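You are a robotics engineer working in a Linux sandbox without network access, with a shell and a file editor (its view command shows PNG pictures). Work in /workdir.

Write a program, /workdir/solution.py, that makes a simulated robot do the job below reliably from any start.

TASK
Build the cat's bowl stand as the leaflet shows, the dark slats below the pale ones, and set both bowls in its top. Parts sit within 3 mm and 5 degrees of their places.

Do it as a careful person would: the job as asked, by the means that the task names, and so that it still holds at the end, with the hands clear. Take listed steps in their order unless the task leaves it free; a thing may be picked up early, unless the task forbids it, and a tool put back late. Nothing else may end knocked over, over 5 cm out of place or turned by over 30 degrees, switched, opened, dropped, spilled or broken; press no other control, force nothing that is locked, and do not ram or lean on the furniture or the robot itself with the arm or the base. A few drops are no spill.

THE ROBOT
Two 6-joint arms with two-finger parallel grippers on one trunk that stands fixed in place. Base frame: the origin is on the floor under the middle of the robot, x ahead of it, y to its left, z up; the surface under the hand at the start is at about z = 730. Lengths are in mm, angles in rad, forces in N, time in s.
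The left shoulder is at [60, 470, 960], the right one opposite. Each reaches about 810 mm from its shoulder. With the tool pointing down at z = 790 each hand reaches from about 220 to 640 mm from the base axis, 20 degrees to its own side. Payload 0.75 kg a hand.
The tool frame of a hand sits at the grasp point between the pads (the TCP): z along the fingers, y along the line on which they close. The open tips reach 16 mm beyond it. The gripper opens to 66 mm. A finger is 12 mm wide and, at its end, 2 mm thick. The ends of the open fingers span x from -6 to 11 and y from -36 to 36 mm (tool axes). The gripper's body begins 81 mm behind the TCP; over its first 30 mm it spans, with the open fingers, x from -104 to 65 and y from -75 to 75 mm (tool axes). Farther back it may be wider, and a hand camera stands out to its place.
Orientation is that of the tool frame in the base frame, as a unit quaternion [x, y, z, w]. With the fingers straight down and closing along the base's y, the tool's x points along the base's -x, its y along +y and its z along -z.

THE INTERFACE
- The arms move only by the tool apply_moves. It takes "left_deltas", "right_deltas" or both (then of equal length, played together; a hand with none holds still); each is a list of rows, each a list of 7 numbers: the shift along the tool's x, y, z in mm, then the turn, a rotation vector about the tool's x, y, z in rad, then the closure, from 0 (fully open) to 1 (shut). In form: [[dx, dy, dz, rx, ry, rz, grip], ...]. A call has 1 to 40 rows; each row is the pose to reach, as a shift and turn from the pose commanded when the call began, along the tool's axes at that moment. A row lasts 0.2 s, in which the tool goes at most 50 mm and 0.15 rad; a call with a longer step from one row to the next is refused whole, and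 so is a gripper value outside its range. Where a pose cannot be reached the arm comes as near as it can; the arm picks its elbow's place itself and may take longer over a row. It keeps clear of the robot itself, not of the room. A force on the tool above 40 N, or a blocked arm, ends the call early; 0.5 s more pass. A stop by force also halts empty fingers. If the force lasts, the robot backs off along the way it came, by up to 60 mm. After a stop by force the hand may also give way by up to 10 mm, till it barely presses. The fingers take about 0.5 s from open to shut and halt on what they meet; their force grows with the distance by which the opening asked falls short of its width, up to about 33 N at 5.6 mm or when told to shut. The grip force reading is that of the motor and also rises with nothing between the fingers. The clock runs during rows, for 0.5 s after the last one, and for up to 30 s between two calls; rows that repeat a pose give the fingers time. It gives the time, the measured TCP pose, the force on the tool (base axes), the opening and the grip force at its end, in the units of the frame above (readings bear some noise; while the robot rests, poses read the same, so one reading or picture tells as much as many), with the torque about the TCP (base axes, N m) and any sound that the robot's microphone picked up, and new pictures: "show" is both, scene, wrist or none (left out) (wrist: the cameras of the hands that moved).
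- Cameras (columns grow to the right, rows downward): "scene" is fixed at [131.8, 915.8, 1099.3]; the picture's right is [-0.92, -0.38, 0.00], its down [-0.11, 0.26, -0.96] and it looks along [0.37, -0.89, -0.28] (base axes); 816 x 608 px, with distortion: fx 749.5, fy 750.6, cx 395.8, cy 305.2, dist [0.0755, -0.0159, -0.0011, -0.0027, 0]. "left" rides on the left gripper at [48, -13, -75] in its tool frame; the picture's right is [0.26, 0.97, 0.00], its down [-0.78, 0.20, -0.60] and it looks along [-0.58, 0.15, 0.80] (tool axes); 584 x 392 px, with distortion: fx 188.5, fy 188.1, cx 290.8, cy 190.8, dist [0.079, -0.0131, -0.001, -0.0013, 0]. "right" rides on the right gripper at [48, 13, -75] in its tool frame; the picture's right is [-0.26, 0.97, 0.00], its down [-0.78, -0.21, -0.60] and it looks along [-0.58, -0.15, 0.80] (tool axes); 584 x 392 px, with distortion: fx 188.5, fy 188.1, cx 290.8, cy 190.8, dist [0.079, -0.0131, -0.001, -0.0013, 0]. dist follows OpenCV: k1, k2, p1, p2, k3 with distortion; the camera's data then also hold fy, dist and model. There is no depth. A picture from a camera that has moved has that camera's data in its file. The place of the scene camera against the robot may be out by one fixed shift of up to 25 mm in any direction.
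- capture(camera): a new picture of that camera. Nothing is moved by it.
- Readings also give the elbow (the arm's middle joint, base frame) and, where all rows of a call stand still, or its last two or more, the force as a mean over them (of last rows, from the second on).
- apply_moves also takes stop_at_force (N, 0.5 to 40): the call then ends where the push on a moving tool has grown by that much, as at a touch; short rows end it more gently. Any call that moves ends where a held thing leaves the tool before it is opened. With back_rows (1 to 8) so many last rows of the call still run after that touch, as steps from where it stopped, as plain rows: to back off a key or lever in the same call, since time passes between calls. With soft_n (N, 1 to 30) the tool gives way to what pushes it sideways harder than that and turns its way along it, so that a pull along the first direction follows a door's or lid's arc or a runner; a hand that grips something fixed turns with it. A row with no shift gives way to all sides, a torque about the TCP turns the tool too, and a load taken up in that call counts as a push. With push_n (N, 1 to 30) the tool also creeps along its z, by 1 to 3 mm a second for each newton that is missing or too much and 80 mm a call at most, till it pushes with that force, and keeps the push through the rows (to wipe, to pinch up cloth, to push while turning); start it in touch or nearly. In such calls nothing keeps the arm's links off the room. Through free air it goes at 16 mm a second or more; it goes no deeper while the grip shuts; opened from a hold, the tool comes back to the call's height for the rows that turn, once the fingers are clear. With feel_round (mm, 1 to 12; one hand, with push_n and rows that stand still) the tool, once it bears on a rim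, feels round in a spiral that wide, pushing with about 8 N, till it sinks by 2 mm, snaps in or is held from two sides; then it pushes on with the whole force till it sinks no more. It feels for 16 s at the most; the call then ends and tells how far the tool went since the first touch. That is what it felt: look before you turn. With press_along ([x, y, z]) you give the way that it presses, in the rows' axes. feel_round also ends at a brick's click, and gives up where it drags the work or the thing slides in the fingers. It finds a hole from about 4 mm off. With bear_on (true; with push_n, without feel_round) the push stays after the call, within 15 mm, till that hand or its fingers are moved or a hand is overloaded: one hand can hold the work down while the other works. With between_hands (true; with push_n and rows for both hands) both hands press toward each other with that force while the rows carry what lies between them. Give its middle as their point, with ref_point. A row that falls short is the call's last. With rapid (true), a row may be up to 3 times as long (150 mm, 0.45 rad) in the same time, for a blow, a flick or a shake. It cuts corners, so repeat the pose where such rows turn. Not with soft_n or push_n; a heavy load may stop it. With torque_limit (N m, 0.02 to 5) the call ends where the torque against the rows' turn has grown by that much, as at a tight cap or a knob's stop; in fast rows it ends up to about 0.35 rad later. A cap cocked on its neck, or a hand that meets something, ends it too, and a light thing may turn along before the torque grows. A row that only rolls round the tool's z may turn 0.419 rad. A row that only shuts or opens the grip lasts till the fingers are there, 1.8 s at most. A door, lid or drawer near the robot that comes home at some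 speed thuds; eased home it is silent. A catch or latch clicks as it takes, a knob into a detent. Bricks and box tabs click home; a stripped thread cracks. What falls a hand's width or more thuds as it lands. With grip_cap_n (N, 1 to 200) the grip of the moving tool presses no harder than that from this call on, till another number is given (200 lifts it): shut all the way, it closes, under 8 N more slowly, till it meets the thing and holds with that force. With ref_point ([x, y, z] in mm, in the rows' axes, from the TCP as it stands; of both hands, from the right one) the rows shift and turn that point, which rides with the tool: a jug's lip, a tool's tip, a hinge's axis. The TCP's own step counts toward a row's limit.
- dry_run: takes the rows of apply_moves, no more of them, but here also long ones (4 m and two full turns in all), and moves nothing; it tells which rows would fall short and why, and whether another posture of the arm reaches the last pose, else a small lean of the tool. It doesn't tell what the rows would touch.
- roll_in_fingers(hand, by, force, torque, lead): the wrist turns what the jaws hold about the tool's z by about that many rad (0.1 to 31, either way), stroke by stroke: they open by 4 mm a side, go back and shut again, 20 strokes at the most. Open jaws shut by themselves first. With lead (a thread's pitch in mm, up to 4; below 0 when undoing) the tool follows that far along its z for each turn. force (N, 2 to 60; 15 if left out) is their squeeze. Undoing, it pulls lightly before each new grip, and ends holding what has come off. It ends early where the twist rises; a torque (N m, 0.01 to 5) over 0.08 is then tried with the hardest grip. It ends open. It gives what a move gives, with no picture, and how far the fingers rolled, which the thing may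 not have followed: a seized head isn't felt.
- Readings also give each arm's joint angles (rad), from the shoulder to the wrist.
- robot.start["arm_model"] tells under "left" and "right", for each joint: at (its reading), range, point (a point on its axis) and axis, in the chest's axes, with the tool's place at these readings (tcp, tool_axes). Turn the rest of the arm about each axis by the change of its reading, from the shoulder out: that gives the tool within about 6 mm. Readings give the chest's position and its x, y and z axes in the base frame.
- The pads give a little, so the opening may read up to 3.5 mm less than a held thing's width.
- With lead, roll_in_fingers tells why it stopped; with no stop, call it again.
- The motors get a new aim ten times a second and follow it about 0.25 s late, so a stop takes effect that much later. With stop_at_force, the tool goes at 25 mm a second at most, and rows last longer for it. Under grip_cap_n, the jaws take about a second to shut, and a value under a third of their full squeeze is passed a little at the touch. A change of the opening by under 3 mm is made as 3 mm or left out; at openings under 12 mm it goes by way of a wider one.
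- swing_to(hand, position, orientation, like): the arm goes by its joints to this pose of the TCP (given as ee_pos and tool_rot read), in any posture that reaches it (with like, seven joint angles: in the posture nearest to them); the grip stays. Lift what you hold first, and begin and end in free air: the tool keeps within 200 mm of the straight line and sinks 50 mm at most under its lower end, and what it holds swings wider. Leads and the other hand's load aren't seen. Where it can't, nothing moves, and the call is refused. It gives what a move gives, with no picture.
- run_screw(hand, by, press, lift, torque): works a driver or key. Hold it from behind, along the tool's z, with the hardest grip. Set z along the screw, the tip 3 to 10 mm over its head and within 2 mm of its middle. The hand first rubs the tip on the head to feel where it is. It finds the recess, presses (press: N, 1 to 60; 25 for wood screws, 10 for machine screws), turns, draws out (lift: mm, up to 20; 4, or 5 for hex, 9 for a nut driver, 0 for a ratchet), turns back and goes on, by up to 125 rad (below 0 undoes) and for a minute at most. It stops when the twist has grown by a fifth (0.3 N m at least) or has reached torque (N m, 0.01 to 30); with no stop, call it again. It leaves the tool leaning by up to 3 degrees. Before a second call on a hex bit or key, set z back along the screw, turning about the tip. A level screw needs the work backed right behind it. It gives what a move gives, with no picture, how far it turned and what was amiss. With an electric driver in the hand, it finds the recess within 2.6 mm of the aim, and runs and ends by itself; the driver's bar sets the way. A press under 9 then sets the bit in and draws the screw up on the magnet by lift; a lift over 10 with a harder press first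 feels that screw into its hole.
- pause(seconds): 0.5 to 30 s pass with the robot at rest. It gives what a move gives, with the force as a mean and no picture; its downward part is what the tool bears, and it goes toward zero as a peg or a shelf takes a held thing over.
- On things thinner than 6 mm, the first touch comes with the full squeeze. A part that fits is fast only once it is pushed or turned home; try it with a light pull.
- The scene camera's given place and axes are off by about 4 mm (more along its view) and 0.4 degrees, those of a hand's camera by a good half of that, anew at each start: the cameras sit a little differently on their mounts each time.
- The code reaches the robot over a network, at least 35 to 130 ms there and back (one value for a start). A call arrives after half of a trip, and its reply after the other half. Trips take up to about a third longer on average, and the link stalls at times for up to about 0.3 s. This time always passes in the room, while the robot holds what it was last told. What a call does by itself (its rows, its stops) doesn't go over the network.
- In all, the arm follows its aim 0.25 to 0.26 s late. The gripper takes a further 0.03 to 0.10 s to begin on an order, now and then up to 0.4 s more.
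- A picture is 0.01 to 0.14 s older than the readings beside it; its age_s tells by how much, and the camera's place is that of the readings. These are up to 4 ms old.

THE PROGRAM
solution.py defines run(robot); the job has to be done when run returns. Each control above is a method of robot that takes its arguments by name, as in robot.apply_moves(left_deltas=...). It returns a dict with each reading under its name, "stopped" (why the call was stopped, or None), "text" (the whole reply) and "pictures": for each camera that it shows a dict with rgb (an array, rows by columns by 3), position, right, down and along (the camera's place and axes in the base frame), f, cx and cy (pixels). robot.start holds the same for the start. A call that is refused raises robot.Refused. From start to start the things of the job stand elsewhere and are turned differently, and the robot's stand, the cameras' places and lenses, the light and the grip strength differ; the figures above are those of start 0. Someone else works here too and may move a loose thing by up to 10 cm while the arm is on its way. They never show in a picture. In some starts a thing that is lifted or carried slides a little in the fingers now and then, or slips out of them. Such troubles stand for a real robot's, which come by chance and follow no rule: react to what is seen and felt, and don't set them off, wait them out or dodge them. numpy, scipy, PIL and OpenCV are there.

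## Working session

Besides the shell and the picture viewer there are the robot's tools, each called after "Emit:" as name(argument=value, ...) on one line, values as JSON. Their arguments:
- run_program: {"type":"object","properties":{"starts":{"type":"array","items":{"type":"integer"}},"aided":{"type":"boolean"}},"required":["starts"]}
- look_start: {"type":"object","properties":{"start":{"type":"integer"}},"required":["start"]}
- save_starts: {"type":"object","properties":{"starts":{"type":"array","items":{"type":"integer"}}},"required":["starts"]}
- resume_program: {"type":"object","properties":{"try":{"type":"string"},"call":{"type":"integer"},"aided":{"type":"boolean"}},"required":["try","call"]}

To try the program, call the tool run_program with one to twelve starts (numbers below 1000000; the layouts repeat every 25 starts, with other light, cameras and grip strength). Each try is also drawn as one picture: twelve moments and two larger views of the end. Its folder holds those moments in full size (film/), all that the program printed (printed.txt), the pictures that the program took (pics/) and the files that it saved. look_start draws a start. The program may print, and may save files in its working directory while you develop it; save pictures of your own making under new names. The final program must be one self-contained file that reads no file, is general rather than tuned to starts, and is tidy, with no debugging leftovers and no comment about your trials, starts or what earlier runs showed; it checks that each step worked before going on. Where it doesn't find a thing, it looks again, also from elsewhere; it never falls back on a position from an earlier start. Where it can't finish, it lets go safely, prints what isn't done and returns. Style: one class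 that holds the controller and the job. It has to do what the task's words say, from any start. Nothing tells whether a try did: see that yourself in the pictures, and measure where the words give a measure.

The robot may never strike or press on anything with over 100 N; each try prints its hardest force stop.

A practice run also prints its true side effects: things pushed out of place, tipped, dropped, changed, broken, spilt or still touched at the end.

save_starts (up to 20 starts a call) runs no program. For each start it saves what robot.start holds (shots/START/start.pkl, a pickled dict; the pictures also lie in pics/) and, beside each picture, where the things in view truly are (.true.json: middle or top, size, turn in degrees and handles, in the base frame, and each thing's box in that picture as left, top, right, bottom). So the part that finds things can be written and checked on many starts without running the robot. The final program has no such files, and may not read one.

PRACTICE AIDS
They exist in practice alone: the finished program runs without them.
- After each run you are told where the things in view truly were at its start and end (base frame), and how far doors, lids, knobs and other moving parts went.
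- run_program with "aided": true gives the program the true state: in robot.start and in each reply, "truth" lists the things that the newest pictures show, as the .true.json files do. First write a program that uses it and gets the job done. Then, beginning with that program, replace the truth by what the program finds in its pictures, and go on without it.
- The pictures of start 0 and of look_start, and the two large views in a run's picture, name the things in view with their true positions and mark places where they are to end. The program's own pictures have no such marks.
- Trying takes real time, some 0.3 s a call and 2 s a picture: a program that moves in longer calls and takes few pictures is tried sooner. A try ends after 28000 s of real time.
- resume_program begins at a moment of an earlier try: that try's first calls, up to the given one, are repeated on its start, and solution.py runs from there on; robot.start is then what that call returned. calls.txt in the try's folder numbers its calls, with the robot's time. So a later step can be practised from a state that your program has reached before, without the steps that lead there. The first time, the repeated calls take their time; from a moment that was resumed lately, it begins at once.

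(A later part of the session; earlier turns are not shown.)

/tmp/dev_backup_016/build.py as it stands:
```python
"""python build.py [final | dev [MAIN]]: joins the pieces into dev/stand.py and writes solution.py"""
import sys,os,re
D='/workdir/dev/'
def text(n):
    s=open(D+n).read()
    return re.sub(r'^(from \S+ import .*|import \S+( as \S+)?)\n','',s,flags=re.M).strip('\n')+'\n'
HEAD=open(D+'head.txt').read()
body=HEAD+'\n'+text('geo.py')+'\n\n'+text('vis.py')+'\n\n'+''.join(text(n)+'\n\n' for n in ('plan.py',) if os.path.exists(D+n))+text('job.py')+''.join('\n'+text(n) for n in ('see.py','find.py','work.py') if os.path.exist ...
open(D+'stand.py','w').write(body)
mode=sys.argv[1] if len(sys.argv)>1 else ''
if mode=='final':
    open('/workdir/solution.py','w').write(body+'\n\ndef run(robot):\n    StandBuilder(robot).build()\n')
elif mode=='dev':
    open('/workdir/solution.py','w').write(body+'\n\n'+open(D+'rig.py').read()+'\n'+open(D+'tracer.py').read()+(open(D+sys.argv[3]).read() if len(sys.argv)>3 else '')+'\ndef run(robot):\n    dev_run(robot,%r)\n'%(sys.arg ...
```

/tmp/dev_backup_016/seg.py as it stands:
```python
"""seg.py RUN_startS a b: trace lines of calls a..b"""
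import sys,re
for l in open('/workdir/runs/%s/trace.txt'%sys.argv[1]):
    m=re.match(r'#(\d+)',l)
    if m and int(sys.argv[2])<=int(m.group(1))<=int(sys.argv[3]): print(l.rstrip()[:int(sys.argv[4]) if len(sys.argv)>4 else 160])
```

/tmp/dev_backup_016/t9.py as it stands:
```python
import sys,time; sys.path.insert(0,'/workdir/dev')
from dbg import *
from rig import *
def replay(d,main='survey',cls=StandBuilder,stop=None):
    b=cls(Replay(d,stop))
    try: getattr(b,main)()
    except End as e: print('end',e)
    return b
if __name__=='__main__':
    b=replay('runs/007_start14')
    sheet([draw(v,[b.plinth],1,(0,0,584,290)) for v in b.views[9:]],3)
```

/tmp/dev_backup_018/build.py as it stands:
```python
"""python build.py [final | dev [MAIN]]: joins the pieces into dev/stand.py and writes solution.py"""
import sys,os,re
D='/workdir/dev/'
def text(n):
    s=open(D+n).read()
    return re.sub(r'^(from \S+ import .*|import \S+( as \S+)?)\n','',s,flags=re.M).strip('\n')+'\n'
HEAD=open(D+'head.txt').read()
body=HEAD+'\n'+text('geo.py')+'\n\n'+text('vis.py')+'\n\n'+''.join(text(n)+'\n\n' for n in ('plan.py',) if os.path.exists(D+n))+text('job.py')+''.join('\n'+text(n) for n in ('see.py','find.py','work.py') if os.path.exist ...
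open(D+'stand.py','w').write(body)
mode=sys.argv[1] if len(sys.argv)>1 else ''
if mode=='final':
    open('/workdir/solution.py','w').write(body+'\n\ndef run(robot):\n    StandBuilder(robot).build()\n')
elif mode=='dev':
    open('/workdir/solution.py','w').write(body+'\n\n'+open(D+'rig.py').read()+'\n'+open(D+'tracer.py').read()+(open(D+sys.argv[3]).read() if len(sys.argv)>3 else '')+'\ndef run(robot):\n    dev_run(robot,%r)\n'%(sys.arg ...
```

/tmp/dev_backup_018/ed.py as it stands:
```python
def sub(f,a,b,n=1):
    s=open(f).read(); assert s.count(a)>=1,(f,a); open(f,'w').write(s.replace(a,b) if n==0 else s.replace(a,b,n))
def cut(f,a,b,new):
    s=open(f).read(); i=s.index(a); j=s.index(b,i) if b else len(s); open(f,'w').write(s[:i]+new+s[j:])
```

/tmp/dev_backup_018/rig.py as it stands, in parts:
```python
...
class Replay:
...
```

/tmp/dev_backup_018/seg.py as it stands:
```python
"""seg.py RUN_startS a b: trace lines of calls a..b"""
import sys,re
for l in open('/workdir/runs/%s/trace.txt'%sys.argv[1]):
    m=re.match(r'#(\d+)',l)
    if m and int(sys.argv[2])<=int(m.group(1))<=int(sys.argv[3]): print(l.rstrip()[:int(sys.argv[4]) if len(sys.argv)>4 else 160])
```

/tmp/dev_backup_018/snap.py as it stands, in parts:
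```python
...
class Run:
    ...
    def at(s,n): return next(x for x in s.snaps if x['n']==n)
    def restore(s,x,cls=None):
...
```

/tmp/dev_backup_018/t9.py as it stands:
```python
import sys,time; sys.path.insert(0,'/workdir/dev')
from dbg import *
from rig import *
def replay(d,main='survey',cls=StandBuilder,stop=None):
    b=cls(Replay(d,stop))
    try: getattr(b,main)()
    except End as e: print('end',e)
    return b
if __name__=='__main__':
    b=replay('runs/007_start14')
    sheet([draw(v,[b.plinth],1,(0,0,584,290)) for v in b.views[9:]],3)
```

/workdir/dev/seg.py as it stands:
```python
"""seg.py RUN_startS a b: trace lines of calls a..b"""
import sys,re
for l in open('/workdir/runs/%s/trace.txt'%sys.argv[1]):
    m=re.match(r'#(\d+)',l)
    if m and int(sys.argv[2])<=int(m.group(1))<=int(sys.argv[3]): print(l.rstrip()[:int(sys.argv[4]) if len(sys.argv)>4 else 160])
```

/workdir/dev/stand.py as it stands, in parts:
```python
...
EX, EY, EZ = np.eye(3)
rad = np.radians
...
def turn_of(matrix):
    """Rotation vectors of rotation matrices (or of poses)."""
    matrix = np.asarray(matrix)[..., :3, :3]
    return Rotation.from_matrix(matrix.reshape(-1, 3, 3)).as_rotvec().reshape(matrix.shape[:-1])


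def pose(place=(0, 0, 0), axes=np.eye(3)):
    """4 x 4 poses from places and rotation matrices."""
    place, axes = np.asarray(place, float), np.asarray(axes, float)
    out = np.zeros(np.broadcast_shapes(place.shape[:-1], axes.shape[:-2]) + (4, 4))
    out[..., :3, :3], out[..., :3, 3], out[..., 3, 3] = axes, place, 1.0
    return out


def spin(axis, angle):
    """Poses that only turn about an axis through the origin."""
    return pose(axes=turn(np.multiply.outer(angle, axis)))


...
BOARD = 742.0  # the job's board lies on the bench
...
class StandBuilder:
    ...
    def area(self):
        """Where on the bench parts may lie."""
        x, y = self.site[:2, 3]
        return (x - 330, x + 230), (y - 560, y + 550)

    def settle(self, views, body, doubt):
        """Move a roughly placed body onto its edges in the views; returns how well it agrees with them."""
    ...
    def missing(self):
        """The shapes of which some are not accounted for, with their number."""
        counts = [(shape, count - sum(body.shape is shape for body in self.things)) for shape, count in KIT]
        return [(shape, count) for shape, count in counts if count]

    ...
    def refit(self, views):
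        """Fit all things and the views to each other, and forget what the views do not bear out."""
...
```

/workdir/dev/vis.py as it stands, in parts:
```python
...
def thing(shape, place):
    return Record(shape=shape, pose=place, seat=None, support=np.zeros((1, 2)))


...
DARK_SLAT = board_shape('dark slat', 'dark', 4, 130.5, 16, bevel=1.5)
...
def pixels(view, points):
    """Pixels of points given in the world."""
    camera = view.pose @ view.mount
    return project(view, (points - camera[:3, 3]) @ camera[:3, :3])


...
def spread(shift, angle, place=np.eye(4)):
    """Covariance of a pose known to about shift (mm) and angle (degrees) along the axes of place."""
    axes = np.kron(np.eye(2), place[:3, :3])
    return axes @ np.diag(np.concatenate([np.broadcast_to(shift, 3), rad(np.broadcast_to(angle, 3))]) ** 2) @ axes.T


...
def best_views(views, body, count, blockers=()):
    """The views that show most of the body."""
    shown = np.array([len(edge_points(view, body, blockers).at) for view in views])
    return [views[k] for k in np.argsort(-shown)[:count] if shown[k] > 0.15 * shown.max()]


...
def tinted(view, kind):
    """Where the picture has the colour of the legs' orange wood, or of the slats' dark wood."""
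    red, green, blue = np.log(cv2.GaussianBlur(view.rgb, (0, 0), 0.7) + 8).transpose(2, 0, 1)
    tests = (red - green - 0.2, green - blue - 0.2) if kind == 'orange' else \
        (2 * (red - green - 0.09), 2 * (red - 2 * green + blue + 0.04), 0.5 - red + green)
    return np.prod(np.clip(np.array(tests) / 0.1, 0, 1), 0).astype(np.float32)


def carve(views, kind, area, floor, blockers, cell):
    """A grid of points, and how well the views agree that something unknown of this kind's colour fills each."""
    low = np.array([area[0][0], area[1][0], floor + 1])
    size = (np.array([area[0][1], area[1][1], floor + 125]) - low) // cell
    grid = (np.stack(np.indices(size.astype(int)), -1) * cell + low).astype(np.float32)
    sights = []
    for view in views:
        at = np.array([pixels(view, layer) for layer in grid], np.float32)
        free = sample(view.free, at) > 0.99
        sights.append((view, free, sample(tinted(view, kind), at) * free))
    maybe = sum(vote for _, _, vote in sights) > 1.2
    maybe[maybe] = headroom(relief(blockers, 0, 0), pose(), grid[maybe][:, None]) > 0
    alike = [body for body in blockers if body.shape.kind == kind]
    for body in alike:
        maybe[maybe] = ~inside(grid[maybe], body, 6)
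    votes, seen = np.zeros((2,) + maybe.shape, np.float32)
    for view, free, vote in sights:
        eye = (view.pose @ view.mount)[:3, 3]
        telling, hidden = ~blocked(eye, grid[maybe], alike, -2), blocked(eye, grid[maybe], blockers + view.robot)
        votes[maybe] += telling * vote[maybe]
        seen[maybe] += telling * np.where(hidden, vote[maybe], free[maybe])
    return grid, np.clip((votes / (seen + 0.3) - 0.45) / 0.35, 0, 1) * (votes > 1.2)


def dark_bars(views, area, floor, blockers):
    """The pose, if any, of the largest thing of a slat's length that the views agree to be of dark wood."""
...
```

```bash
cd /workdir/dev
cat sm.py; for s in 53 81 76; do echo == $s; grep -E "DROPPED|FOUND|TROUBLE|PICK|PASS|FORGET|VICT|real|SETDOWN" ../runs/018_start$s/trace.txt | awk '/DROPPED (dark|end)/{f=1} f' | cut -c1-170 | head -32; done
```

```text
"""sm.py RUN: short summary of every try of a run"""
import sys,glob,re
for d in sorted(glob.glob('/workdir/runs/%s*'%sys.argv[1])):
    L=open(d+'/trace.txt').read().split('\n'); print('==',d.split('/')[-1],L[-2][:150] if len(L)>1 else 'EMPTY'); cur=None; tries=0; out=[]
    for l in L:
        w=l.split()
        if len(w)<2: continue
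        if w[1] in('PUT','PICK'):
            if cur and tries>2: out.append('%s tries=%d'%(cur,tries))
            cur=' '.join(w[:5]).split('[')[0]+(w[-1] if w[1]=='PUT' else ''); tries=0
        if w[1]=='low' and 'PUT' in (cur or ''): tries+=1; tries+=tries==1
        if w[1] in('TROUBLE','DROPPED','PASS','FORGET','SETDOWN','GROOVES','travel','Traceback') or w[1]=='FOUND' and not l.endswith('MISSING []') or w[1]=='FOUND' and len(w)>5 or 'Error' in l: out.append(l[:150])
        if 'ERR' in l and '-e' in sys.argv: out.append('%s %s %s %s'%(w[0],cur,w[1],l[l.index('ERR'):]))
        m=re.search(r' F(\d+)',l)
        if m and int(m.group(1))>14: out.append('%s %s F%s'%(w[0],cur,m.group(1)))
    print('\n'.join('   '+o for o in out))
== 53
#246 DROPPED dark slat at [412. 155. 854.] opening 0.0
#246 TROUBLE the left hand was stopped: injected drop
#247 FORGET dark slat [424.  56. 839.] 0.88
#297 FOUND dark slat[486, 56, 750]:0.59 MISSING []
#297 PICK dark slat [ 524. -143.  758.] right [ -0. -70.   1.] h0/l0 cost 12.5 open 21 for rack
#311 PICK dark slat [ 524. -143.  758.] right [ -0. -70.   1.] h0/l0 cost 12.5 open 21 for rack
#327 TROUBLE the rack is out of reach with this grasp
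#328 SETDOWN dark slat
#350 PICK dark slat [421. -10. 774.] left [ 0. 80.  1.] h-90/l49 cost 6.5 open 21 for far dark slat
#381 FORGET dark slat [486.  56. 750.] 0.39
#381 TROUBLE no dark slat is found within reach
#424 FOUND dark slat[474, 59, 747]:0.72 MISSING []
#424 PICK dark slat [474.  59. 747.] left [10.  0.  0.] h179/l0 cost 0.0 open 1 for SLIDING [-12.6 -89.9 -0.0|-0.0 -0.1 -0.0]
#447 PICK dark slat [470.  35. 746.] left [10.  1. -1.] h-89/l5 cost 0.0 open 1 for SLIDING [-0.4 -45.0 -1.5|0.0 5.3 0.0]
#467 PICK dark slat [470. -11. 746.] left [10.  2. -0.] h-74/l15 cost 0.3 open 1 for SLIDING [0.0 0.0 -1.3|0.0 4.8 0.0]
#471 FORGET dark slat [474.  14. 742.] 0.84
#471 TROUBLE no dark slat is found within reach
#517 FOUND dark slat[471, 21, 748]:0.64 MISSING []
#517 FORGET dark slat [471.  21. 748.] 0.64
#517 TROUBLE no dark slat is found within reach
#561 FOUND dark slat[658, 78, 755]:0.74 MISSING []
#561 FORGET dark slat [658.  78. 755.] 0.74
#561 TROUBLE no dark slat is found within reach
#607 FOUND dark slat[537, 440, 761]:0.57 MISSING []
#607 FORGET dark slat [537. 440. 761.] 0.57
#607 TROUBLE no dark slat is found within reach
#653 FOUND dark slat[472, 20, 746]:0.75 MISSING []
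#653 PICK dark slat [472.  20. 746.] left [10.  0.  2.] h-14/l9 cost 0.1 open 1 for SLIDING [-0.5 -45.0 -1.1|-0.0 -4.0 0.0]
#672 FORGET dark slat [472.   5. 745.] 0.65
#672 TROUBLE no dark slat is found within reach
#717 FOUND dark slat[475, 7, 755]:0.56 MISSING []
#717 PICK dark slat [475.   7. 755.] left [-1. 92.  0.] h-91/l-1 cost 3.4 open 39 for passing
== 81
#187 DROPPED dark slat at [474. 130. 890.] opening 0.0
#187 TROUBLE the left hand was stopped: injected drop
#188 FORGET dark slat [486.  67. 881.] 0.80
#238 FOUND dark slat[483, 101, 752]:0.72 MISSING []
#238 PICK dark slat [ 523. -110.  758.] right [ -0. -70.   1.] h0/l0 cost 12.7 open 21 for rack
#258 PICK dark slat [417.  17. 774.] left [ 0. 80.  1.] h-89/l50 cost 6.8 open 21 for far dark slat
#301 FORGET dark slat [483. 101. 752.] 0.47
#301 TROUBLE no dark slat is found within reach
#344 FOUND dark slat[482, 92, 751]:0.72 MISSING []
#344 FORGET dark slat [482.  92. 751.] 0.72
#344 TROUBLE no dark slat is found within reach
#390 FOUND dark slat[479, 63, 763]:0.64 MISSING []
#390 PICK dark slat [479.  63. 763.] left [ 0. 70.  8.] h-89/l-1 cost 1.7 open 21 for near dark slat
#411 TROUBLE the fingers missed the dark slat
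#411 FORGET dark slat [490.  62. 750.] 0.71
#411 TROUBLE no dark slat is found within reach
#456 FOUND dark slat[460, 78, 746]:0.88 MISSING []
#456 PICK dark slat [460.  78. 746.] left [10.  0.  0.] h60/l0 cost 0.0 open 1 for SLIDING [0.5 90.0 -0.6|-0.0 -2.3 -0.0]
#475 FORGET dark slat [461. 140. 746.] 0.85
#475 TROUBLE no dark slat is found within reach
#522 FOUND dark slat[441, 111, 761]:0.57 MISSING []
#522 PICK dark slat [441. 111. 761.] left [ 0. 90.  1.] h-90/l8 cost 1.5 open 21 for near dark slat
#544 TROUBLE the fingers missed the dark slat
#544 FORGET dark slat [439. 127. 740.] 0.59
#544 TROUBLE no dark slat is found within reach
#591 FOUND dark slat[483, 102, 753]:0.65 MISSING []
#591 FORGET dark slat [483. 102. 753.] 0.65
#591 TROUBLE no dark slat is found within reach
#635 FOUND dark slat[483, 108, 753]:0.66 MISSING []
#635 FORGET dark slat [483. 108. 753.] 0.66
#635 TROUBLE no dark slat is found within reach
real 1256 s cpu 197 undone ['near dark slat', 'far pale slat', 'near pale slat', 'right end panel', 'left end panel', 'top', 'right bowl', 'left bowl']
== 76
#421 DROPPED end panel at [554. 204. 913.] opening 0.0
#421 TROUBLE the left hand was stopped: injected drop
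#422 FORGET end panel [539. 201. 894.] 0.79
#472 FOUND end panel[543, 244, 759]:0.81 MISSING []
#472 FORGET end panel [543. 244. 759.] 0.81
#472 TROUBLE no end panel is found within reach
#514 FOUND end panel[543, 244, 758]:0.86 MISSING []
#514 FORGET end panel [543. 244. 758.] 0.86
#514 TROUBLE no end panel is found within reach
#560 FOUND end panel[544, 244, 758]:0.83 MISSING []
#560 FORGET end panel [544. 244. 758.] 0.83
#560 TROUBLE no end panel is found within reach
#604 FOUND end panel[544, 244, 759]:0.73 MISSING []
#604 FORGET end panel [544. 244. 759.] 0.73
#604 TROUBLE no end panel is found within reach
#650 FOUND end panel[543, 244, 758]:0.87 MISSING []
#650 FORGET end panel [543. 244. 758.] 0.87
#650 TROUBLE no end panel is found within reach
#696 FOUND end panel[543, 245, 759]:0.81 MISSING []
#696 FORGET end panel [543. 245. 759.] 0.81
#696 TROUBLE no end panel is found within reach
#740 FOUND end panel[544, 244, 759]:0.78 MISSING []
#740 FORGET end panel [544. 244. 759.] 0.78
#740 TROUBLE no end panel is found within reach
#786 FOUND end panel[543, 244, 758]:0.90 MISSING []
#786 FORGET end panel [543. 244. 758.] 0.90
#786 TROUBLE no end panel is found within reach
real 1574 s cpu 228 undone ['left end panel', 'top', 'right bowl', 'left bowl']
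```

```bash
cd /workdir/dev && for s in 68; do echo == $s; grep -E "DROPPED|FOUND|TROUBLE|PICK|PASS|FORGET|VICT|real|SETDOWN" ../runs/018_start$s/trace.txt | awk '/DROPPED top/{f=1} f' | cut -c1-170 | head -24; done; for s in 55 60 87 94; do echo == $s; grep -E "DROPPED|FOUND|SLID|TROUBLE|PASS|FORGET|real|SETDOWN|OFF" ../runs/018_start$s/trace.txt | grep -v "injected" | cut -c1-150; done; grep -h "TROUBLE" ../runs/018_*/trace.txt | grep -v "injected\|within reach" | cut -c1-150
```

```text
== 68
#507 DROPPED top at [565. 181. 891.] opening 0.0
#507 TROUBLE the left hand was stopped: injected drop
#508 FORGET top [575. 178. 886.] 0.90
#556 FORGET leg [510. 202. 797.] 0.18
#556 FOUND top[553, 244, 826]:0.89 MISSING [('leg', 1)]
#556 TROUBLE no leg is found within reach
#602 FOUND  MISSING [('leg', 1)]
#602 TROUBLE no leg is found within reach
#646 FORGET end panel [570. 201. 797.] 0.36
#646 FOUND  MISSING [('leg', 1), ('end panel', 1)]
#646 TROUBLE no leg is found within reach
#692 FOUND leg[657, 62, 750]:0.63 MISSING [('end panel', 1)]
#692 FORGET leg [657.  62. 750.] 0.63
#692 TROUBLE no leg is found within reach
#738 FOUND end panel[574, 198, 798]:0.65 MISSING [('leg', 1)]
#738 TROUBLE no leg is found within reach
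#782 FOUND  MISSING [('leg', 1)]
#782 TROUBLE no leg is found within reach
#828 FOUND  MISSING [('leg', 1)]
#828 TROUBLE no leg is found within reach
#874 FOUND  MISSING [('leg', 1)]
#874 TROUBLE no leg is found within reach
real 1808 s cpu 343 undone ['near left leg', 'left end panel', 'top', 'right bowl', 'left bowl']
== 55
#49 FOUND 15 MISSING []
#197 DROPPED dark slat at [ 400. -137.  897.] opening 0.0
#198 FORGET dark slat [472. -88. 886.] 0.89
#251 FOUND dark slat[475, -103, 755]:0.82 MISSING []
#260 PASS dark slat to left [ -0. -10.   1.] h-90/l50 cost 5.2
#492 DROPPED top at [468. 357. 908.] opening 0.0
#493 FORGET top [478. 387. 906.] 0.87
#543 FOUND top[473, 392, 768]:0.94 MISSING []
#600   OFF right [-1.1  1.1] truth [-2.  1.] 0.86 h0/l1
#603   OFF right [-0.9  1. ] truth [-2.  1.] 0.93 h0/l40
#611   OFF right [-1.   1.1] truth [-1.  1.] 0.86 h0/l1
#614   OFF right [-0.9  1.1] truth [-1.  1.] 0.90 h0/l35
#622   OFF right [-0.5  0.4] truth [-1.  0.] 0.84 h0/l0
#633 DROPPED bowl at [ 411. -402.  913.] opening 0.0
#634 FORGET bowl [ 399. -330.  910.] 0.85
#683 FOUND bowl[409, -379, 775]:0.90 MISSING []
#710   OFF right [ 1.7 -0. ] truth [2. 0.] 0.82 h-72/l-30
#714   OFF left [ 2.6 -0.7] truth [2. 0.] 0.92 h-149/l20
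#723   OFF right [-0.6 -0.2] truth [-1.  0.] 0.85 h-73/l-30
real 1426 s cpu 158 undone []
== 60
#49 FOUND 15 MISSING []
#134 DROPPED leg at [432. -43. 910.] opening 0.0
#135 FORGET leg [436. -36. 894.] 0.76
#185 FOUND leg[357, -129, 757]:0.81 MISSING []
#361 DROPPED dark slat at [ 439. -205.  863.] opening 0.0
#362 FORGET dark slat [ 522. -195.  845.] 0.89
#411 FOUND dark slat[521, -197, 759]:0.77 MISSING []
#670   OFF right [ 0.2 -0.1] truth [0. 0.] 0.88 h-16/l0
#681 DROPPED bowl at [424. -82. 907.] opening 0.0
#682 FORGET bowl [430. -24. 910.] 0.91
#735 FOUND bowl[430, -130, 791]:0.89 MISSING []
#761   OFF left [ 1.4 -1. ] truth [ 2. -1.] 0.94 h1/l0
#764   OFF left [ 1.5 -2.1] truth [ 2. -1.] 0.91 h60/l0
#772   OFF left [ 0.1 -0.2] truth [0. 0.] 0.93 h1/l0
real 1462 s cpu 174 undone []
== 87
#49 FOUND 15 MISSING []
#88 DROPPED leg at [418.  18. 938.] opening 0.0
#89 FORGET leg [401.  53. 920.] 0.79
#140 FORGET pale slat [344.   2. 757.] 0.22
#140 FOUND leg[383, 86, 772]:0.76 pale slat[644, 18, 754]:0.57 MISSING []
#460 FORGET pale slat [644.  18. 754.] 0.29
#503 FOUND pale slat[329, 2, 746]:0.93 MISSING []
#512 PASS pale slat to right [ -0. -90.   1.] h89/l9 cost 8.6
#633 DROPPED end panel at [579. 437. 898.] opening 0.0
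#634 FORGET end panel [574. 464. 879.] 0.74
#686 FOUND end panel[569, 519, 779]:0.94 MISSING []
#723 DROPPED top at [527. 353. 822.] opening 0.0
#724 FORGET top [510. 385. 809.] 0.87
#774 FOUND top[506, 387, 767]:0.96 MISSING []
#830   OFF right [ 1.9 -0.6] truth [ 1. -1.] 0.89 h-16/l0
#833   OFF right [ 2.8 -1.2] truth [ 1. -1.] 0.91 h90/l45
#841   OFF right [ 0.6 -1.1] truth [ 0. -1.] 0.92 h-16/l0
#844   OFF right [ 1.7 -1.5] truth [ 0. -1.] 0.96 h75/l45
#852   OFF right [ 0.2 -0.1] truth [0. 0.] 0.92 h-16/l0
#901   OFF left [ 0.5 -1.5] truth [ 0. -2.] 0.95 h1/l0
#904   OFF left [ 0.7 -2.1] truth [ 0. -2.] 0.94 h44/l14
#912   OFF left [0.5 0.1] truth [0. 0.] 0.93 h2/l0
real 1730 s cpu 224 undone []
== 94
#49 FOUND 15 MISSING []
#87 DROPPED leg at [615. -75. 908.] opening 0.0
#88 FORGET leg [626. -64. 891.] 0.76
#139 FOUND  MISSING [('leg', 1)]
#242 TROUBLE no leg is found within reach
#283 FOUND  MISSING [('leg', 1)]
#283 TROUBLE no leg is found within reach
#329 FOUND  MISSING [('leg', 1)]
#329 TROUBLE no leg is found within reach
#373 FOUND  MISSING [('leg', 1)]
#373 TROUBLE no leg is found within reach
#419 FOUND leg[600, -113, 785]:0.82 MISSING []
#481 DROPPED dark slat at [ 429. -204.  864.] opening 0.0
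#482 FORGET dark slat [ 522. -190.  854.] 0.84
#535 FOUND dark slat[521, -192, 758]:0.79 MISSING []
#791 DROPPED top at [526. 343. 927.] opening 0.0
#792 FORGET top [534. 354. 923.] 0.84
#842 FOUND top[526, 366, 768]:0.97 MISSING []
#909   OFF right [ 0.7 -0. ] truth [1. 0.] 0.92 h-59/l0
#956   OFF left [-1.1 -1.9] truth [-1. -2.] 0.96 h-4/l2
#959   OFF left [-1.2 -2.1] truth [-1. -2.] 0.96 h30/l29
#967   OFF left [ 0.3 -0.1] truth [0. 0.] 0.95 h-4/l3
real 1899 s cpu 290 undone []
#162 TROUBLE the near right leg does not sit right
#327 TROUBLE the rack is out of reach with this grasp
#737 TROUBLE the fingers missed the dark slat
#762 TROUBLE the fingers missed the dark slat
#411 TROUBLE the fingers missed the dark slat
#544 TROUBLE the fingers missed the dark slat
```

View /workdir/runs/018_start68/film.png

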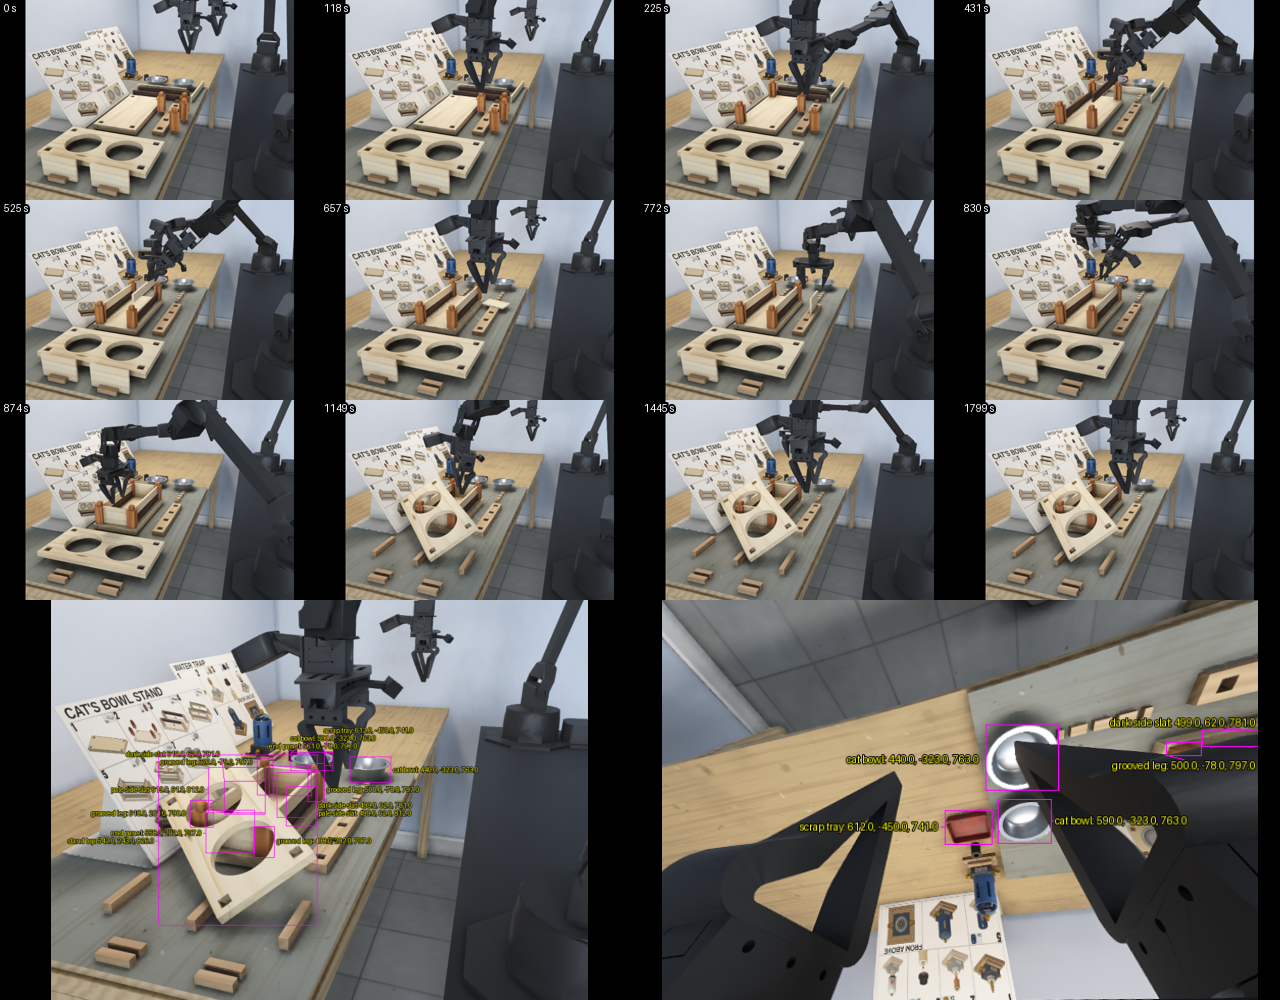

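```bash
cd /workdir/dev && python seg.py 018_start53 424 471 150; python seg.py 018_start81 456 475 150; grep -l "does not sit right" ../runs/018_*/trace.txt; python seg.py 018_start53 297 350 150 | cut -c1-150
```

```text
#424 FOUND dark slat[474, 59, 747]:0.72 MISSING []
#424 PICK dark slat [474.  59. 747.] left [10.  0.  0.] h179/l0 cost 0.0 open 1 for SLIDING [-12.6 -89.9 -0.0|-0.0 -0.1 -0.0]
#428   look ls 0.79 n=[75 61] [-0.7 -0.3 -0.3|-0.0 0.3 -0.2]
#429   shut 0.0
#430   low [0.3 0.2 0.8|-0.1 -0.1 -0.2] F1
#431   down [0.3 0.0 3.6|0.1 -0.0 0.1] F7
#447   GUESS merit was -34.7 [11.8 67.7 -0.7|0.2 -5.3 -0.6]
#447   look llrrs 0.81 n=[113  69  74  85  43] [8.6 65.8 -0.5|0.0 -5.3 -0.1]
#447 PICK dark slat [470.  35. 746.] left [10.  1. -1.] h-89/l5 cost 0.0 open 1 for SLIDING [-0.4 -45.0 -1.5|0.0 5.3 0.0]
#451   look ls 0.71 n=[98 43] [-0.3 -0.3 -0.2|-0.0 0.5 0.1]
#452   shut 0.0
#453   low [-0.5 0.3 0.8|0.0 -0.2 -0.1] F2
#454   down [0.2 -1.1 4.7|-0.1 -0.2 -0.2] F8
#467   look llrrs 0.62 n=[160  80 166 137  42] [0.9 -0.7 1.1|0.2 -4.8 -0.0] ERR[ -1.6 -31.5  -0.9]
#467 PICK dark slat [470. -11. 746.] left [10.  2. -0.] h-74/l15 cost 0.3 open 1 for SLIDING [0.0 0.0 -1.3|0.0 4.8 0.0]
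#471   GUESS merit was 33.2 [3.6 25.6 -2.9|-0.4 -2.0 -0.2]
#471   look ls 0.84 n=[97 39] [4.0 25.3 -3.2|-0.4 -4.0 -0.0] ERR[ 2.2 -6.2 -4.1]
#471 FORGET dark slat [474.  14. 742.] 0.84
#471 TROUBLE no dark slat is found within reach
#456 FOUND dark slat[460, 78, 746]:0.88 MISSING []
#456 PICK dark slat [460.  78. 746.] left [10.  0.  0.] h60/l0 cost 0.0 open 1 for SLIDING [0.5 90.0 -0.6|-0.0 -2.3 -0.0]
#459   look ls 0.75 n=[123  39] [0.1 -0.3 0.1|-0.1 -0.5 0.0]
#460   shut 0.0
#461   low [-1.0 -0.2 -0.8|0.2 -0.2 -0.1] F1
#462   down [0.2 0.2 3.2|0.1 -0.1 -0.2] F11
#475   GUESS merit was 70.9 [0.2 -27.4 1.1|0.4 5.9 0.5]
#475   look llrrs 0.85 n=[143 143 118  47  33] [0.8 -28.1 0.6|-0.1 2.6 0.1]
#475 FORGET dark slat [461. 140. 746.] 0.85
#475 TROUBLE no dark slat is found within reach
../runs/018_start53/trace.txt
#297 FOUND dark slat[486, 56, 750]:0.59 MISSING []
#297 PICK dark slat [ 524. -143.  758.] right [ -0. -70.   1.] h0/l0 cost 12.5 open 21 for rack
#300   look rs 0.54 n=[90 53] [0.5 -0.7 -0.3|-1.6 -0.1 0.1]
#311   look llrrs 0.73 n=[ 98  94 150 130  53] [-0.8 0.5 0.2|1.2 -0.1 -0.0]
#311 PICK dark slat [ 524. -143.  758.] right [ -0. -70.   1.] h0/l0 cost 12.5 open 21 for rack
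#314   look rs 0.57 n=[81 52] [0.6 -0.4 -0.3|-1.1 0.0 -0.0]
#316   low [-0.3 -0.9 -0.7|-0.1 0.3 0.1] F1
#317   down [-1.3 -1.1 -1.0|-0.0 0.1 0.1] F2
#318   shut 6.8
#320   watch r 0.57 n=[81] [-0.0 -0.1 -0.0|0.0 -0.0 -0.1] ?dark slat[486  56] 0.30/60
#320 PUT rack [420. -14. 774.] h89/l0
#323   watch rs 0.83 n=[82 50] [0.1 -0.1 -1.9|0.0 -1.1 0.1] goal [5.0 -0.7 33.6|1.5 -0.6 -0.3]
#324   low [8.8 -2.8 12.0|0.7 -1.3 -1.2] F18 h 18.2..21.6
#327   GUESS merit was -16.2 [-1.1 -13.1 38.0|29.8 -0.8 0.4]
#327   watch rs 0.80 n=[94 44] [13.2 -0.5 -39.0|-0.2 -30.2 0.4] goal [1.1 -8.9 59.2|31.0 -0.9 -0.1]
#327 TROUBLE the rack is out of reach with this grasp
#328   shut 7.1
#328 SETDOWN dark slat
#331   down [-0.6 -0.6 -4.2|-0.3 -0.2 -0.1] F1
#332   down [0.7 1.6 -1.2|0.2 -0.3 -0.0] F1
#333   down [-2.9 -1.5 -6.3|-0.5 0.4 0.2] F1
#334   down [0.3 0.5 -2.2|-0.3 -0.3 0.0] F1
#335   down [1.0 2.1 1.0|0.2 -0.2 -0.3] F4
#350   look llrrs 0.83 n=[177 131 175 132  58] [1.7 3.9 -0.1|0.1 0.1 -0.0]
#350 PICK dark slat [421. -10. 774.] left [ 0. 80.  1.] h-90/l49 cost 6.5 open 21 for far dark slat
```

```bash
cd /workdir/dev && cat > t53.py <<'E'
from t9 import *
for run,ns in (('018_start53',range(429,434)),('018_start53',range(452,457)),('018_start81',range(460,465))):
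    R=Replay('/workdir/runs/'+run)
    for n in ns:
        e=R.L[n-1] if isinstance(R.L[n-1],tuple) else R.L[n-1]
        r=next(x for x in e if isinstance(x,dict) and 'left_ee_pos' in x) if any(isinstance(x,dict) and 'left_ee_pos' in x for x in e) else None
        if r: print(run[-2:],n,r['left_ee_pos'],r['left_wrist_force'],[ (t['centre'],t['yaw'],t['tilt']) for t in r.get('truth') or [] if 'dark' in t['name']])
E
python t53.py; python seg.py 018_start53 145 176 150; cat rig.py | head -30
```

```text
53 430 [456.2, 60.2, 812.5] [-0.3, 0.6, 0.2] [([620.0, 62.0, 781.0], -90.0, 0), ([462.0, 64.0, 746.0], 89.0, 90)]
53 431 [457.9, 60.5, 781.9] [0.5, -0.6, 1.4] [([620.0, 62.0, 781.0], -90.0, 0), ([462.0, 64.0, 746.0], 89.0, 90)]
53 432 [457.9, 60.3, 765.7] [-2.0, 2.1, 7.0] [([620.0, 62.0, 781.0], -90.0, 0), ([463.0, 63.0, 746.0], 89.0, 90)]
53 433 [431.1, -10.5, 772.2] [-3.0, 4.4, -0.6] [([620.0, 62.0, 781.0], -90.0, 0), ([461.0, 40.0, 746.0], 90.0, 90)]
53 453 [455.5, 32.4, 816.9] [0.8, -0.6, 1.8] [([620.0, 62.0, 781.0], -90.0, 0), ([461.0, 40.0, 746.0], 90.0, 90)]
53 454 [457.1, 34.4, 781.8] [-0.3, 1.3, 1.7] [([620.0, 62.0, 781.0], -90.0, 0), ([461.0, 40.0, 746.0], 90.0, 90)]
53 455 [457.8, 33.0, 766.7] [-4.0, 3.8, 7.6] [([620.0, 62.0, 781.0], -90.0, 0), ([461.0, 40.0, 746.0], 90.0, 90)]
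53 456 [457.0, -9.7, 777.1] [1.3, -1.1, 0.4] [([620.0, 62.0, 781.0], -90.0, 0), ([462.0, 25.0, 746.0], 90.0, 90)]
81 461 [449.7, 44.6, 814.6] [-1.0, 0.4, 1.4] [([620.0, 61.0, 781.0], 90.0, 0), ([453.0, 50.0, 746.0], 89.0, 90)]
81 462 [453.3, 47.3, 779.5] [0.5, -0.9, 0.8] [([620.0, 61.0, 781.0], 90.0, 0), ([453.0, 50.0, 746.0], 89.0, 90)]
81 463 [454.4, 47.7, 764.5] [-3.2, 3.6, 10.6] [([620.0, 61.0, 781.0], 90.0, 0), ([453.0, 50.0, 746.0], 89.0, 90)]
81 464 [455.2, 131.1, 765.2] [3.5, -4.7, 0.4] [([620.0, 61.0, 781.0], 90.0, 0), ([455.0, 111.0, 746.0], 89.0, 90)]
#145   down [0.2 -0.2 2.4|0.2 0.1 0.1] F8 h 0.3..0.5
#151   look rs 0.82 n=[84 61] [0.1 -0.1 0.2|0.1 -0.2 0.2] goal [0.1 -0.2 0.2|0.1 -0.2 0.2]
#151   GROOVES turned
#162   look llrrs 0.83 n=[170 120 176 117  81] [-0.2 0.0 0.3|-0.3 -0.2 0.2] goal [-0.1 -0.1 0.4|-0.3 -0.1 90.1]
#162 TROUBLE the near right leg does not sit right
#162 PICK leg [510. -83. 797.] right [0. 0. 7.] h-90/l-7 cost 0.4 open 41 for near right leg
#165   look rs 0.81 n=[88 79] [0.0 -0.0 -0.1|0.3 0.2 0.1]
#167   low [0.1 -0.0 0.5|-0.0 0.2 -0.0] F1
#168   down [0.8 -0.0 0.1|0.0 -0.1 -0.3] F2
#169   shut 27.0
#171   watch r 0.75 n=[82] [-0.4 0.2 -0.4|0.2 -0.0 -0.2]
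#171 PUT near right leg [509. -83. 797.] h-179/l-7
#175   watch rs 0.81 n=[80 40] [-0.1 -0.0 0.5|0.2 -0.1 -0.3] goal [0.2 0.1 39.2|0.1 0.0 0.1]
#176   low [-0.1 0.0 0.0|0.1 0.0 0.1] F2 h 22.0..22.1
"""Development wrapper: logs calls and replies (pictures as PNG bytes), and replays them."""
import pickle, copy, cv2, numpy as np
def pack(r):
    r=dict(r)
    if r.get('pictures'):
        r['pictures']={k:{**p,'rgb':cv2.imencode('.png',np.asarray(p['rgb']),[cv2.IMWRITE_PNG_COMPRESSION,1])[1].tobytes()} for k,p in r['pictures'].items()}
    return r
def unpack(r):
    r=dict(r)
    if r.get('pictures'):
        r['pictures']={k:{**p,'rgb':cv2.imdecode(np.frombuffer(p['rgb'],np.uint8),1)} for k,p in r['pictures'].items()}
    return r
class Logged:
    def __init__(s,robot):
        s._r=robot; s.start=robot.start; s.Refused=robot.Refused; s._f=open('calls.pkl','wb'); s.n=0; s.last=robot.start
        pickle.dump(('start',{},pack(robot.start)),s._f)
    def __getattr__(s,name):
        def call(**k):
            try: r=getattr(s._r,name)(**k)
            except s.Refused as e:
                pickle.dump((name,k,str(e)),s._f); s._f.flush(); raise
            s.n+=1; s.last=r
            pickle.dump((name,k,pack(r)),s._f); s._f.flush(); return r
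        return call
def read_log(d):
    L=[]
    with open(d+'/calls.pkl','rb') as f:
        while True:
            try: L.append(pickle.load(f))
            except EOFError: return L
```

```bash
cd /workdir/dev && cat > t54.py <<'E'
"""t54.py RUN_startS n x y z: picture and dark tint round a point"""
from snap import *
r=Run(sys.argv[1]); b,views,_=r.restore(r.at(int(sys.argv[2]))); b.refit(views); c=np.array([float(a) for a in sys.argv[3:6]])
body=thing(DARK_SLAT,pose(c)@spin(EY,np.pi/2)); ims=[]
for v in best_views(views,body,6,b.things):
    u=pixels(v,c[None])[0].astype(int); x0,y0=np.clip(u-(130,90),0,(584-260,392-180))
    a=np.clip(v.rgb,0,255).astype(np.uint8)[y0:y0+180,x0:x0+260,::-1]; m=(255*tinted(v,'dark')*v.free).astype(np.uint8)[y0:y0+180,x0:x0+260]
    ims.append(np.hstack([a,np.dstack([m]*3)]))
cv2.imwrite('/workdir/v/a.png',cv2.resize(np.vstack([np.hstack(ims[k:k+2]) for k in (0,2,4)]),None,fx=1.3,fy=1.3))
E
python t54.py 018_start81 237 461 78 746 || python t54.py 018_start81 238 461 78 746
```

```text
Traceback (most recent call last):
  File "/workdir/dev/t54.py", line 3, in <module>
    r=Run(sys.argv[1]); b,views,_=r.restore(r.at(int(sys.argv[2]))); b.refit(views); c=np.array([float(a) for a in sys.argv[3:6]])
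                                            ~~~~^^^^^^^^^^^^^^^^^^
  File "/workdir/dev/snap.py", line 12, in at
    def at(s,n): return next(x for x in s.snaps if x['n']==n)
                        ~~~~^^^^^^^^^^^^^^^^^^^^^^^^^^^^^^^^^
StopIteration
```

View /workdir/v/a.png

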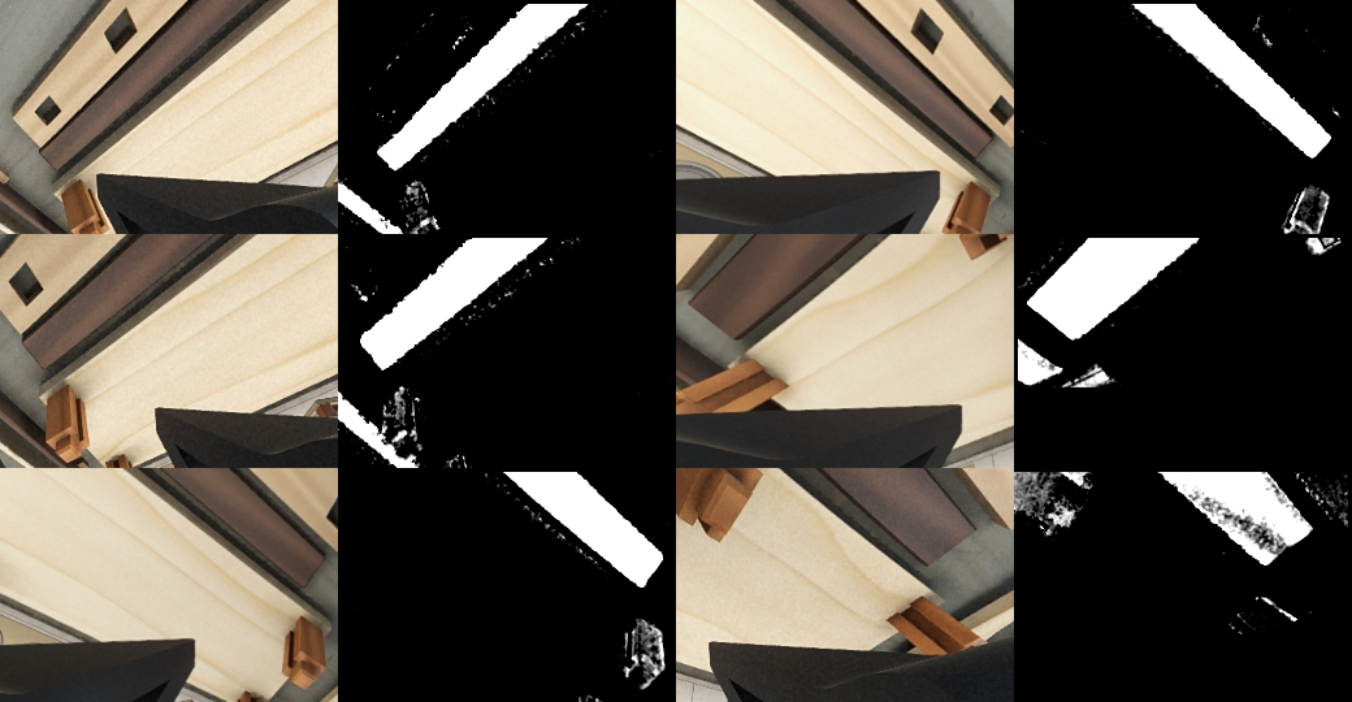

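```bash
cd /workdir/dev && python - <<'E'
from ed import *
sub('vis.py','def carve(','''def silhouettes(view):
    """The view with nothing in it but the outlines of dark wood."""
    plain = Record(**vars(view))
    plain.rgb, plain.distances = np.dstack([200 * cv2.medianBlur(tinted(view, 'dark'), 5)] * 3), None
    return plain


def carve(''')
E
python build.py; cat > t51.py <<'E'
"""t51.py RUN_startS [n...]: scores over the rolls of the dark bar"""
from snap import *
r=Run(sys.argv[1]); want=[int(a) for a in sys.argv[2:]]
for x in r.snaps:
    if x['kind']!='search' or want and x['n'] not in want: continue
    b,views,_=r.restore(x)
    if not any(s is DARK_SLAT for s,_ in b.missing()): continue
    T={tuple(t['centre']):t for v in views for t in v.truth}; pl=next(t for t in T.values() if 'plinth' in t['name'])
    R=spin(EZ,turn_of(b.plinth.pose)[2]-rad((pl['yaw']+180)%180-90))[:3,:3]
    tr=[(b.plinth.pose[:3,3]+R@(np.array(t['centre'])-pl['centre']-[0,0,1.5]),t) for t in T.values() if 'dark' in t['name'] and t['tilt']>3]
    if not tr: continue
    c,t=tr[0]; b.refit(views); S=[silhouettes(v) for v in views]; o='#%d truth t%d'%(x['n'],t['tilt'])
    for p in dark_bars(views,b.area(),BOARD-4,b.things):
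        o+=' blob %s:'%(p[:3,3]-c).round()
        for roll in range(0,180,30):
            y=thing(DARK_SLAT,p@spin(EY,rad(roll))); s=b.settle(S,y,spread((5,12,5),(2,10,2),y.pose))
            o+=' [d%d t%d %.2f]'%(np.linalg.norm(y.pose[:3,3]-c),np.degrees(np.arccos(abs(y.pose[2,2]))),s)
    print(o,flush=True)
E
export OMP_NUM_THREADS=1 OPENBLAS_NUM_THREADS=1; (python t51.py 018_start81; python t51.py 017_start60 399 445 489 533; python t51.py 017_start55 292 431 703 ) > ../v/o1.txt 2>&1 & (python t51.py 018_start53; python t51.py 017_start53 343 485 621 759 )> ../v/o2.txt 2>&1; wait; cat ../v/o1.txt ../v/o2.txt | cut -c1-200
```

```text
#238 truth t90 blob [-10.   1.  25.]: [d30 t18 0.18] [d11 t86 0.69] [d11 t89 0.66] [d6 t69 0.49] [d13 t44 0.53] [d32 t23 0.25]
#344 truth t90 blob [ 0. -0. 12.]: [d2 t61 0.75] [d1 t74 0.85] [d1 t82 0.88] [d1 t83 0.88] [d1 t87 0.86] [d26 t6 0.24]
#390 truth t90 blob [-3. -0. 13.]: [d8 t33 0.45] [d2 t89 0.72] [d1 t87 0.85] [d1 t86 0.85] [d1 t84 0.82] [d1 t66 0.63]
#456 truth t90 blob [-8. -0. 16.]: [d13 t39 0.27] [d5 t24 0.34] [d2 t77 0.66] [d1 t87 0.91] [d1 t88 0.86] [d1 t89 0.77]
#522 truth t90 blob [ 0. -1.  9.]: [d12 t5 0.37] [d2 t88 0.87] [d1 t86 0.89] [d1 t84 0.89] [d1 t82 0.88] [d2 t70 0.75]
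#591 truth t90 blob [-3. -3. 13.]: [d10 t25 0.32] [d6 t47 0.64] [d2 t63 0.77] [d1 t84 0.83] [d1 t85 0.83] [d1 t86 0.82]
#635 truth t90 blob [-10.   1.  21.]: [d31 t26 0.14] [d11 t85 0.64] [d4 t86 0.58] [d1 t83 0.71] [d0 t75 0.69] [d14 t33 0.41]
#399 truth t90 blob [4. 1. 0.]: [d16 t0 0.50] [d1 t82 0.78] [d1 t83 0.76] [d2 t83 0.79] [d2 t85 0.76] [d3 t70 0.69]
#445 truth t90 blob [ 4.  0. -2.]: [d1 t85 0.72] [d6 t36 0.39] [d2 t76 0.83] [d1 t81 0.78] [d2 t87 0.82] [d2 t88 0.79]
/workdir/dev/stand.py:539: RuntimeWarning: overflow encountered in multiply
  np.minimum(4 * cv2.distanceTransform((~(edge & (np.abs((way - k + 8) % 16 - 8) < 1))).astype(np.uint8),
#489 truth t90 blob [4. 0. 1.]: [d1 t88 0.86] [d2 t52 0.61] [d8 t57 0.67] [d1 t83 0.82] [d1 t87 0.82] [d1 t89 0.84]
#533 truth t90 blob [2. 0. 2.]: [d17 t20 0.43] [d2 t70 0.79] [d2 t71 0.78] [d1 t89 0.90] [d1 t87 0.80] [d4 t63 0.70]
#292 truth t115 blob [ 3. -2.  5.]: [d1 t67 0.77] [d1 t68 0.77] [d1 t69 0.70] [d1 t68 0.75] [d10 t26 0.41] [d11 t35 0.30]
#431 truth t115
#703 truth t115 blob [ 3. -0.  0.]: [d1 t65 0.85] [d2 t66 0.82] [d2 t66 0.81] [d2 t71 0.72] [d2 t73 0.62] [d24 t27 0.21]
#424 truth t90 blob [-1.  1. 12.]: [d24 t9 0.23] [d2 t62 0.67] [d1 t79 0.89] [d1 t82 0.89] [d1 t84 0.89] [d0 t88 0.87]
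#517 truth t90 blob [-4.  0. 12.]: [d14 t17 0.23] [d0 t85 0.84] [d0 t84 0.86] [d0 t82 0.87] [d0 t75 0.78] [d2 t62 0.70]
#561 truth t90 blob [-9.  1. 16.]: [d36 t37 0.23] [d9 t83 0.76] [d1 t83 0.78] [d1 t82 0.82] [d12 t77 0.69] [d9 t23 0.49]
#607 truth t90 blob [ 1. -2.  9.]: [d3 t72 0.74] [d13 t9 0.27] [d0 t88 0.88] [d0 t81 0.87] [d0 t79 0.86] [d0 t76 0.85]
#653 truth t90 blob [-3.  0. 11.]: [d21 t25 0.14] [d0 t86 0.90] [d0 t83 0.87] [d0 t83 0.87] [d1 t62 0.74] [d10 t40 0.57]
#717 truth t90 blob [-10.  -1.  20.]: [d24 t30 0.20] [d24 t30 0.28] [d8 t38 0.55] [d11 t80 0.71] [d0 t83 0.84] [d7 t85 0.70]
#343 truth t138 blob [ 2. -1. -0.]: [d3 t51 0.62] [d14 t10 0.28] [d7 t66 0.65] [d8 t85 0.75] [d3 t54 0.53] [d1 t44 0.63]
#485 truth t138 blob [-11.   2.  23.]: [d33 t32 0.31] [d20 t33 0.42] [d3 t57 0.74] [d1 t66 0.72] [d4 t48 0.75] [d5 t42 0.67]
#621 truth t138 blob [-4.  1. 16.]: [d26 t22 0.15] [d16 t73 0.54] [d2 t85 0.71] [d8 t86 0.55] [d2 t50 0.59] [d8 t39 0.57]
#759 truth t138 blob [-4.  1. 19.]: [d27 t42 0.20] [d8 t41 0.47] [d2 t52 0.62] [d10 t84 0.67] [d13 t75 0.54] [d20 t22 0.46]
```

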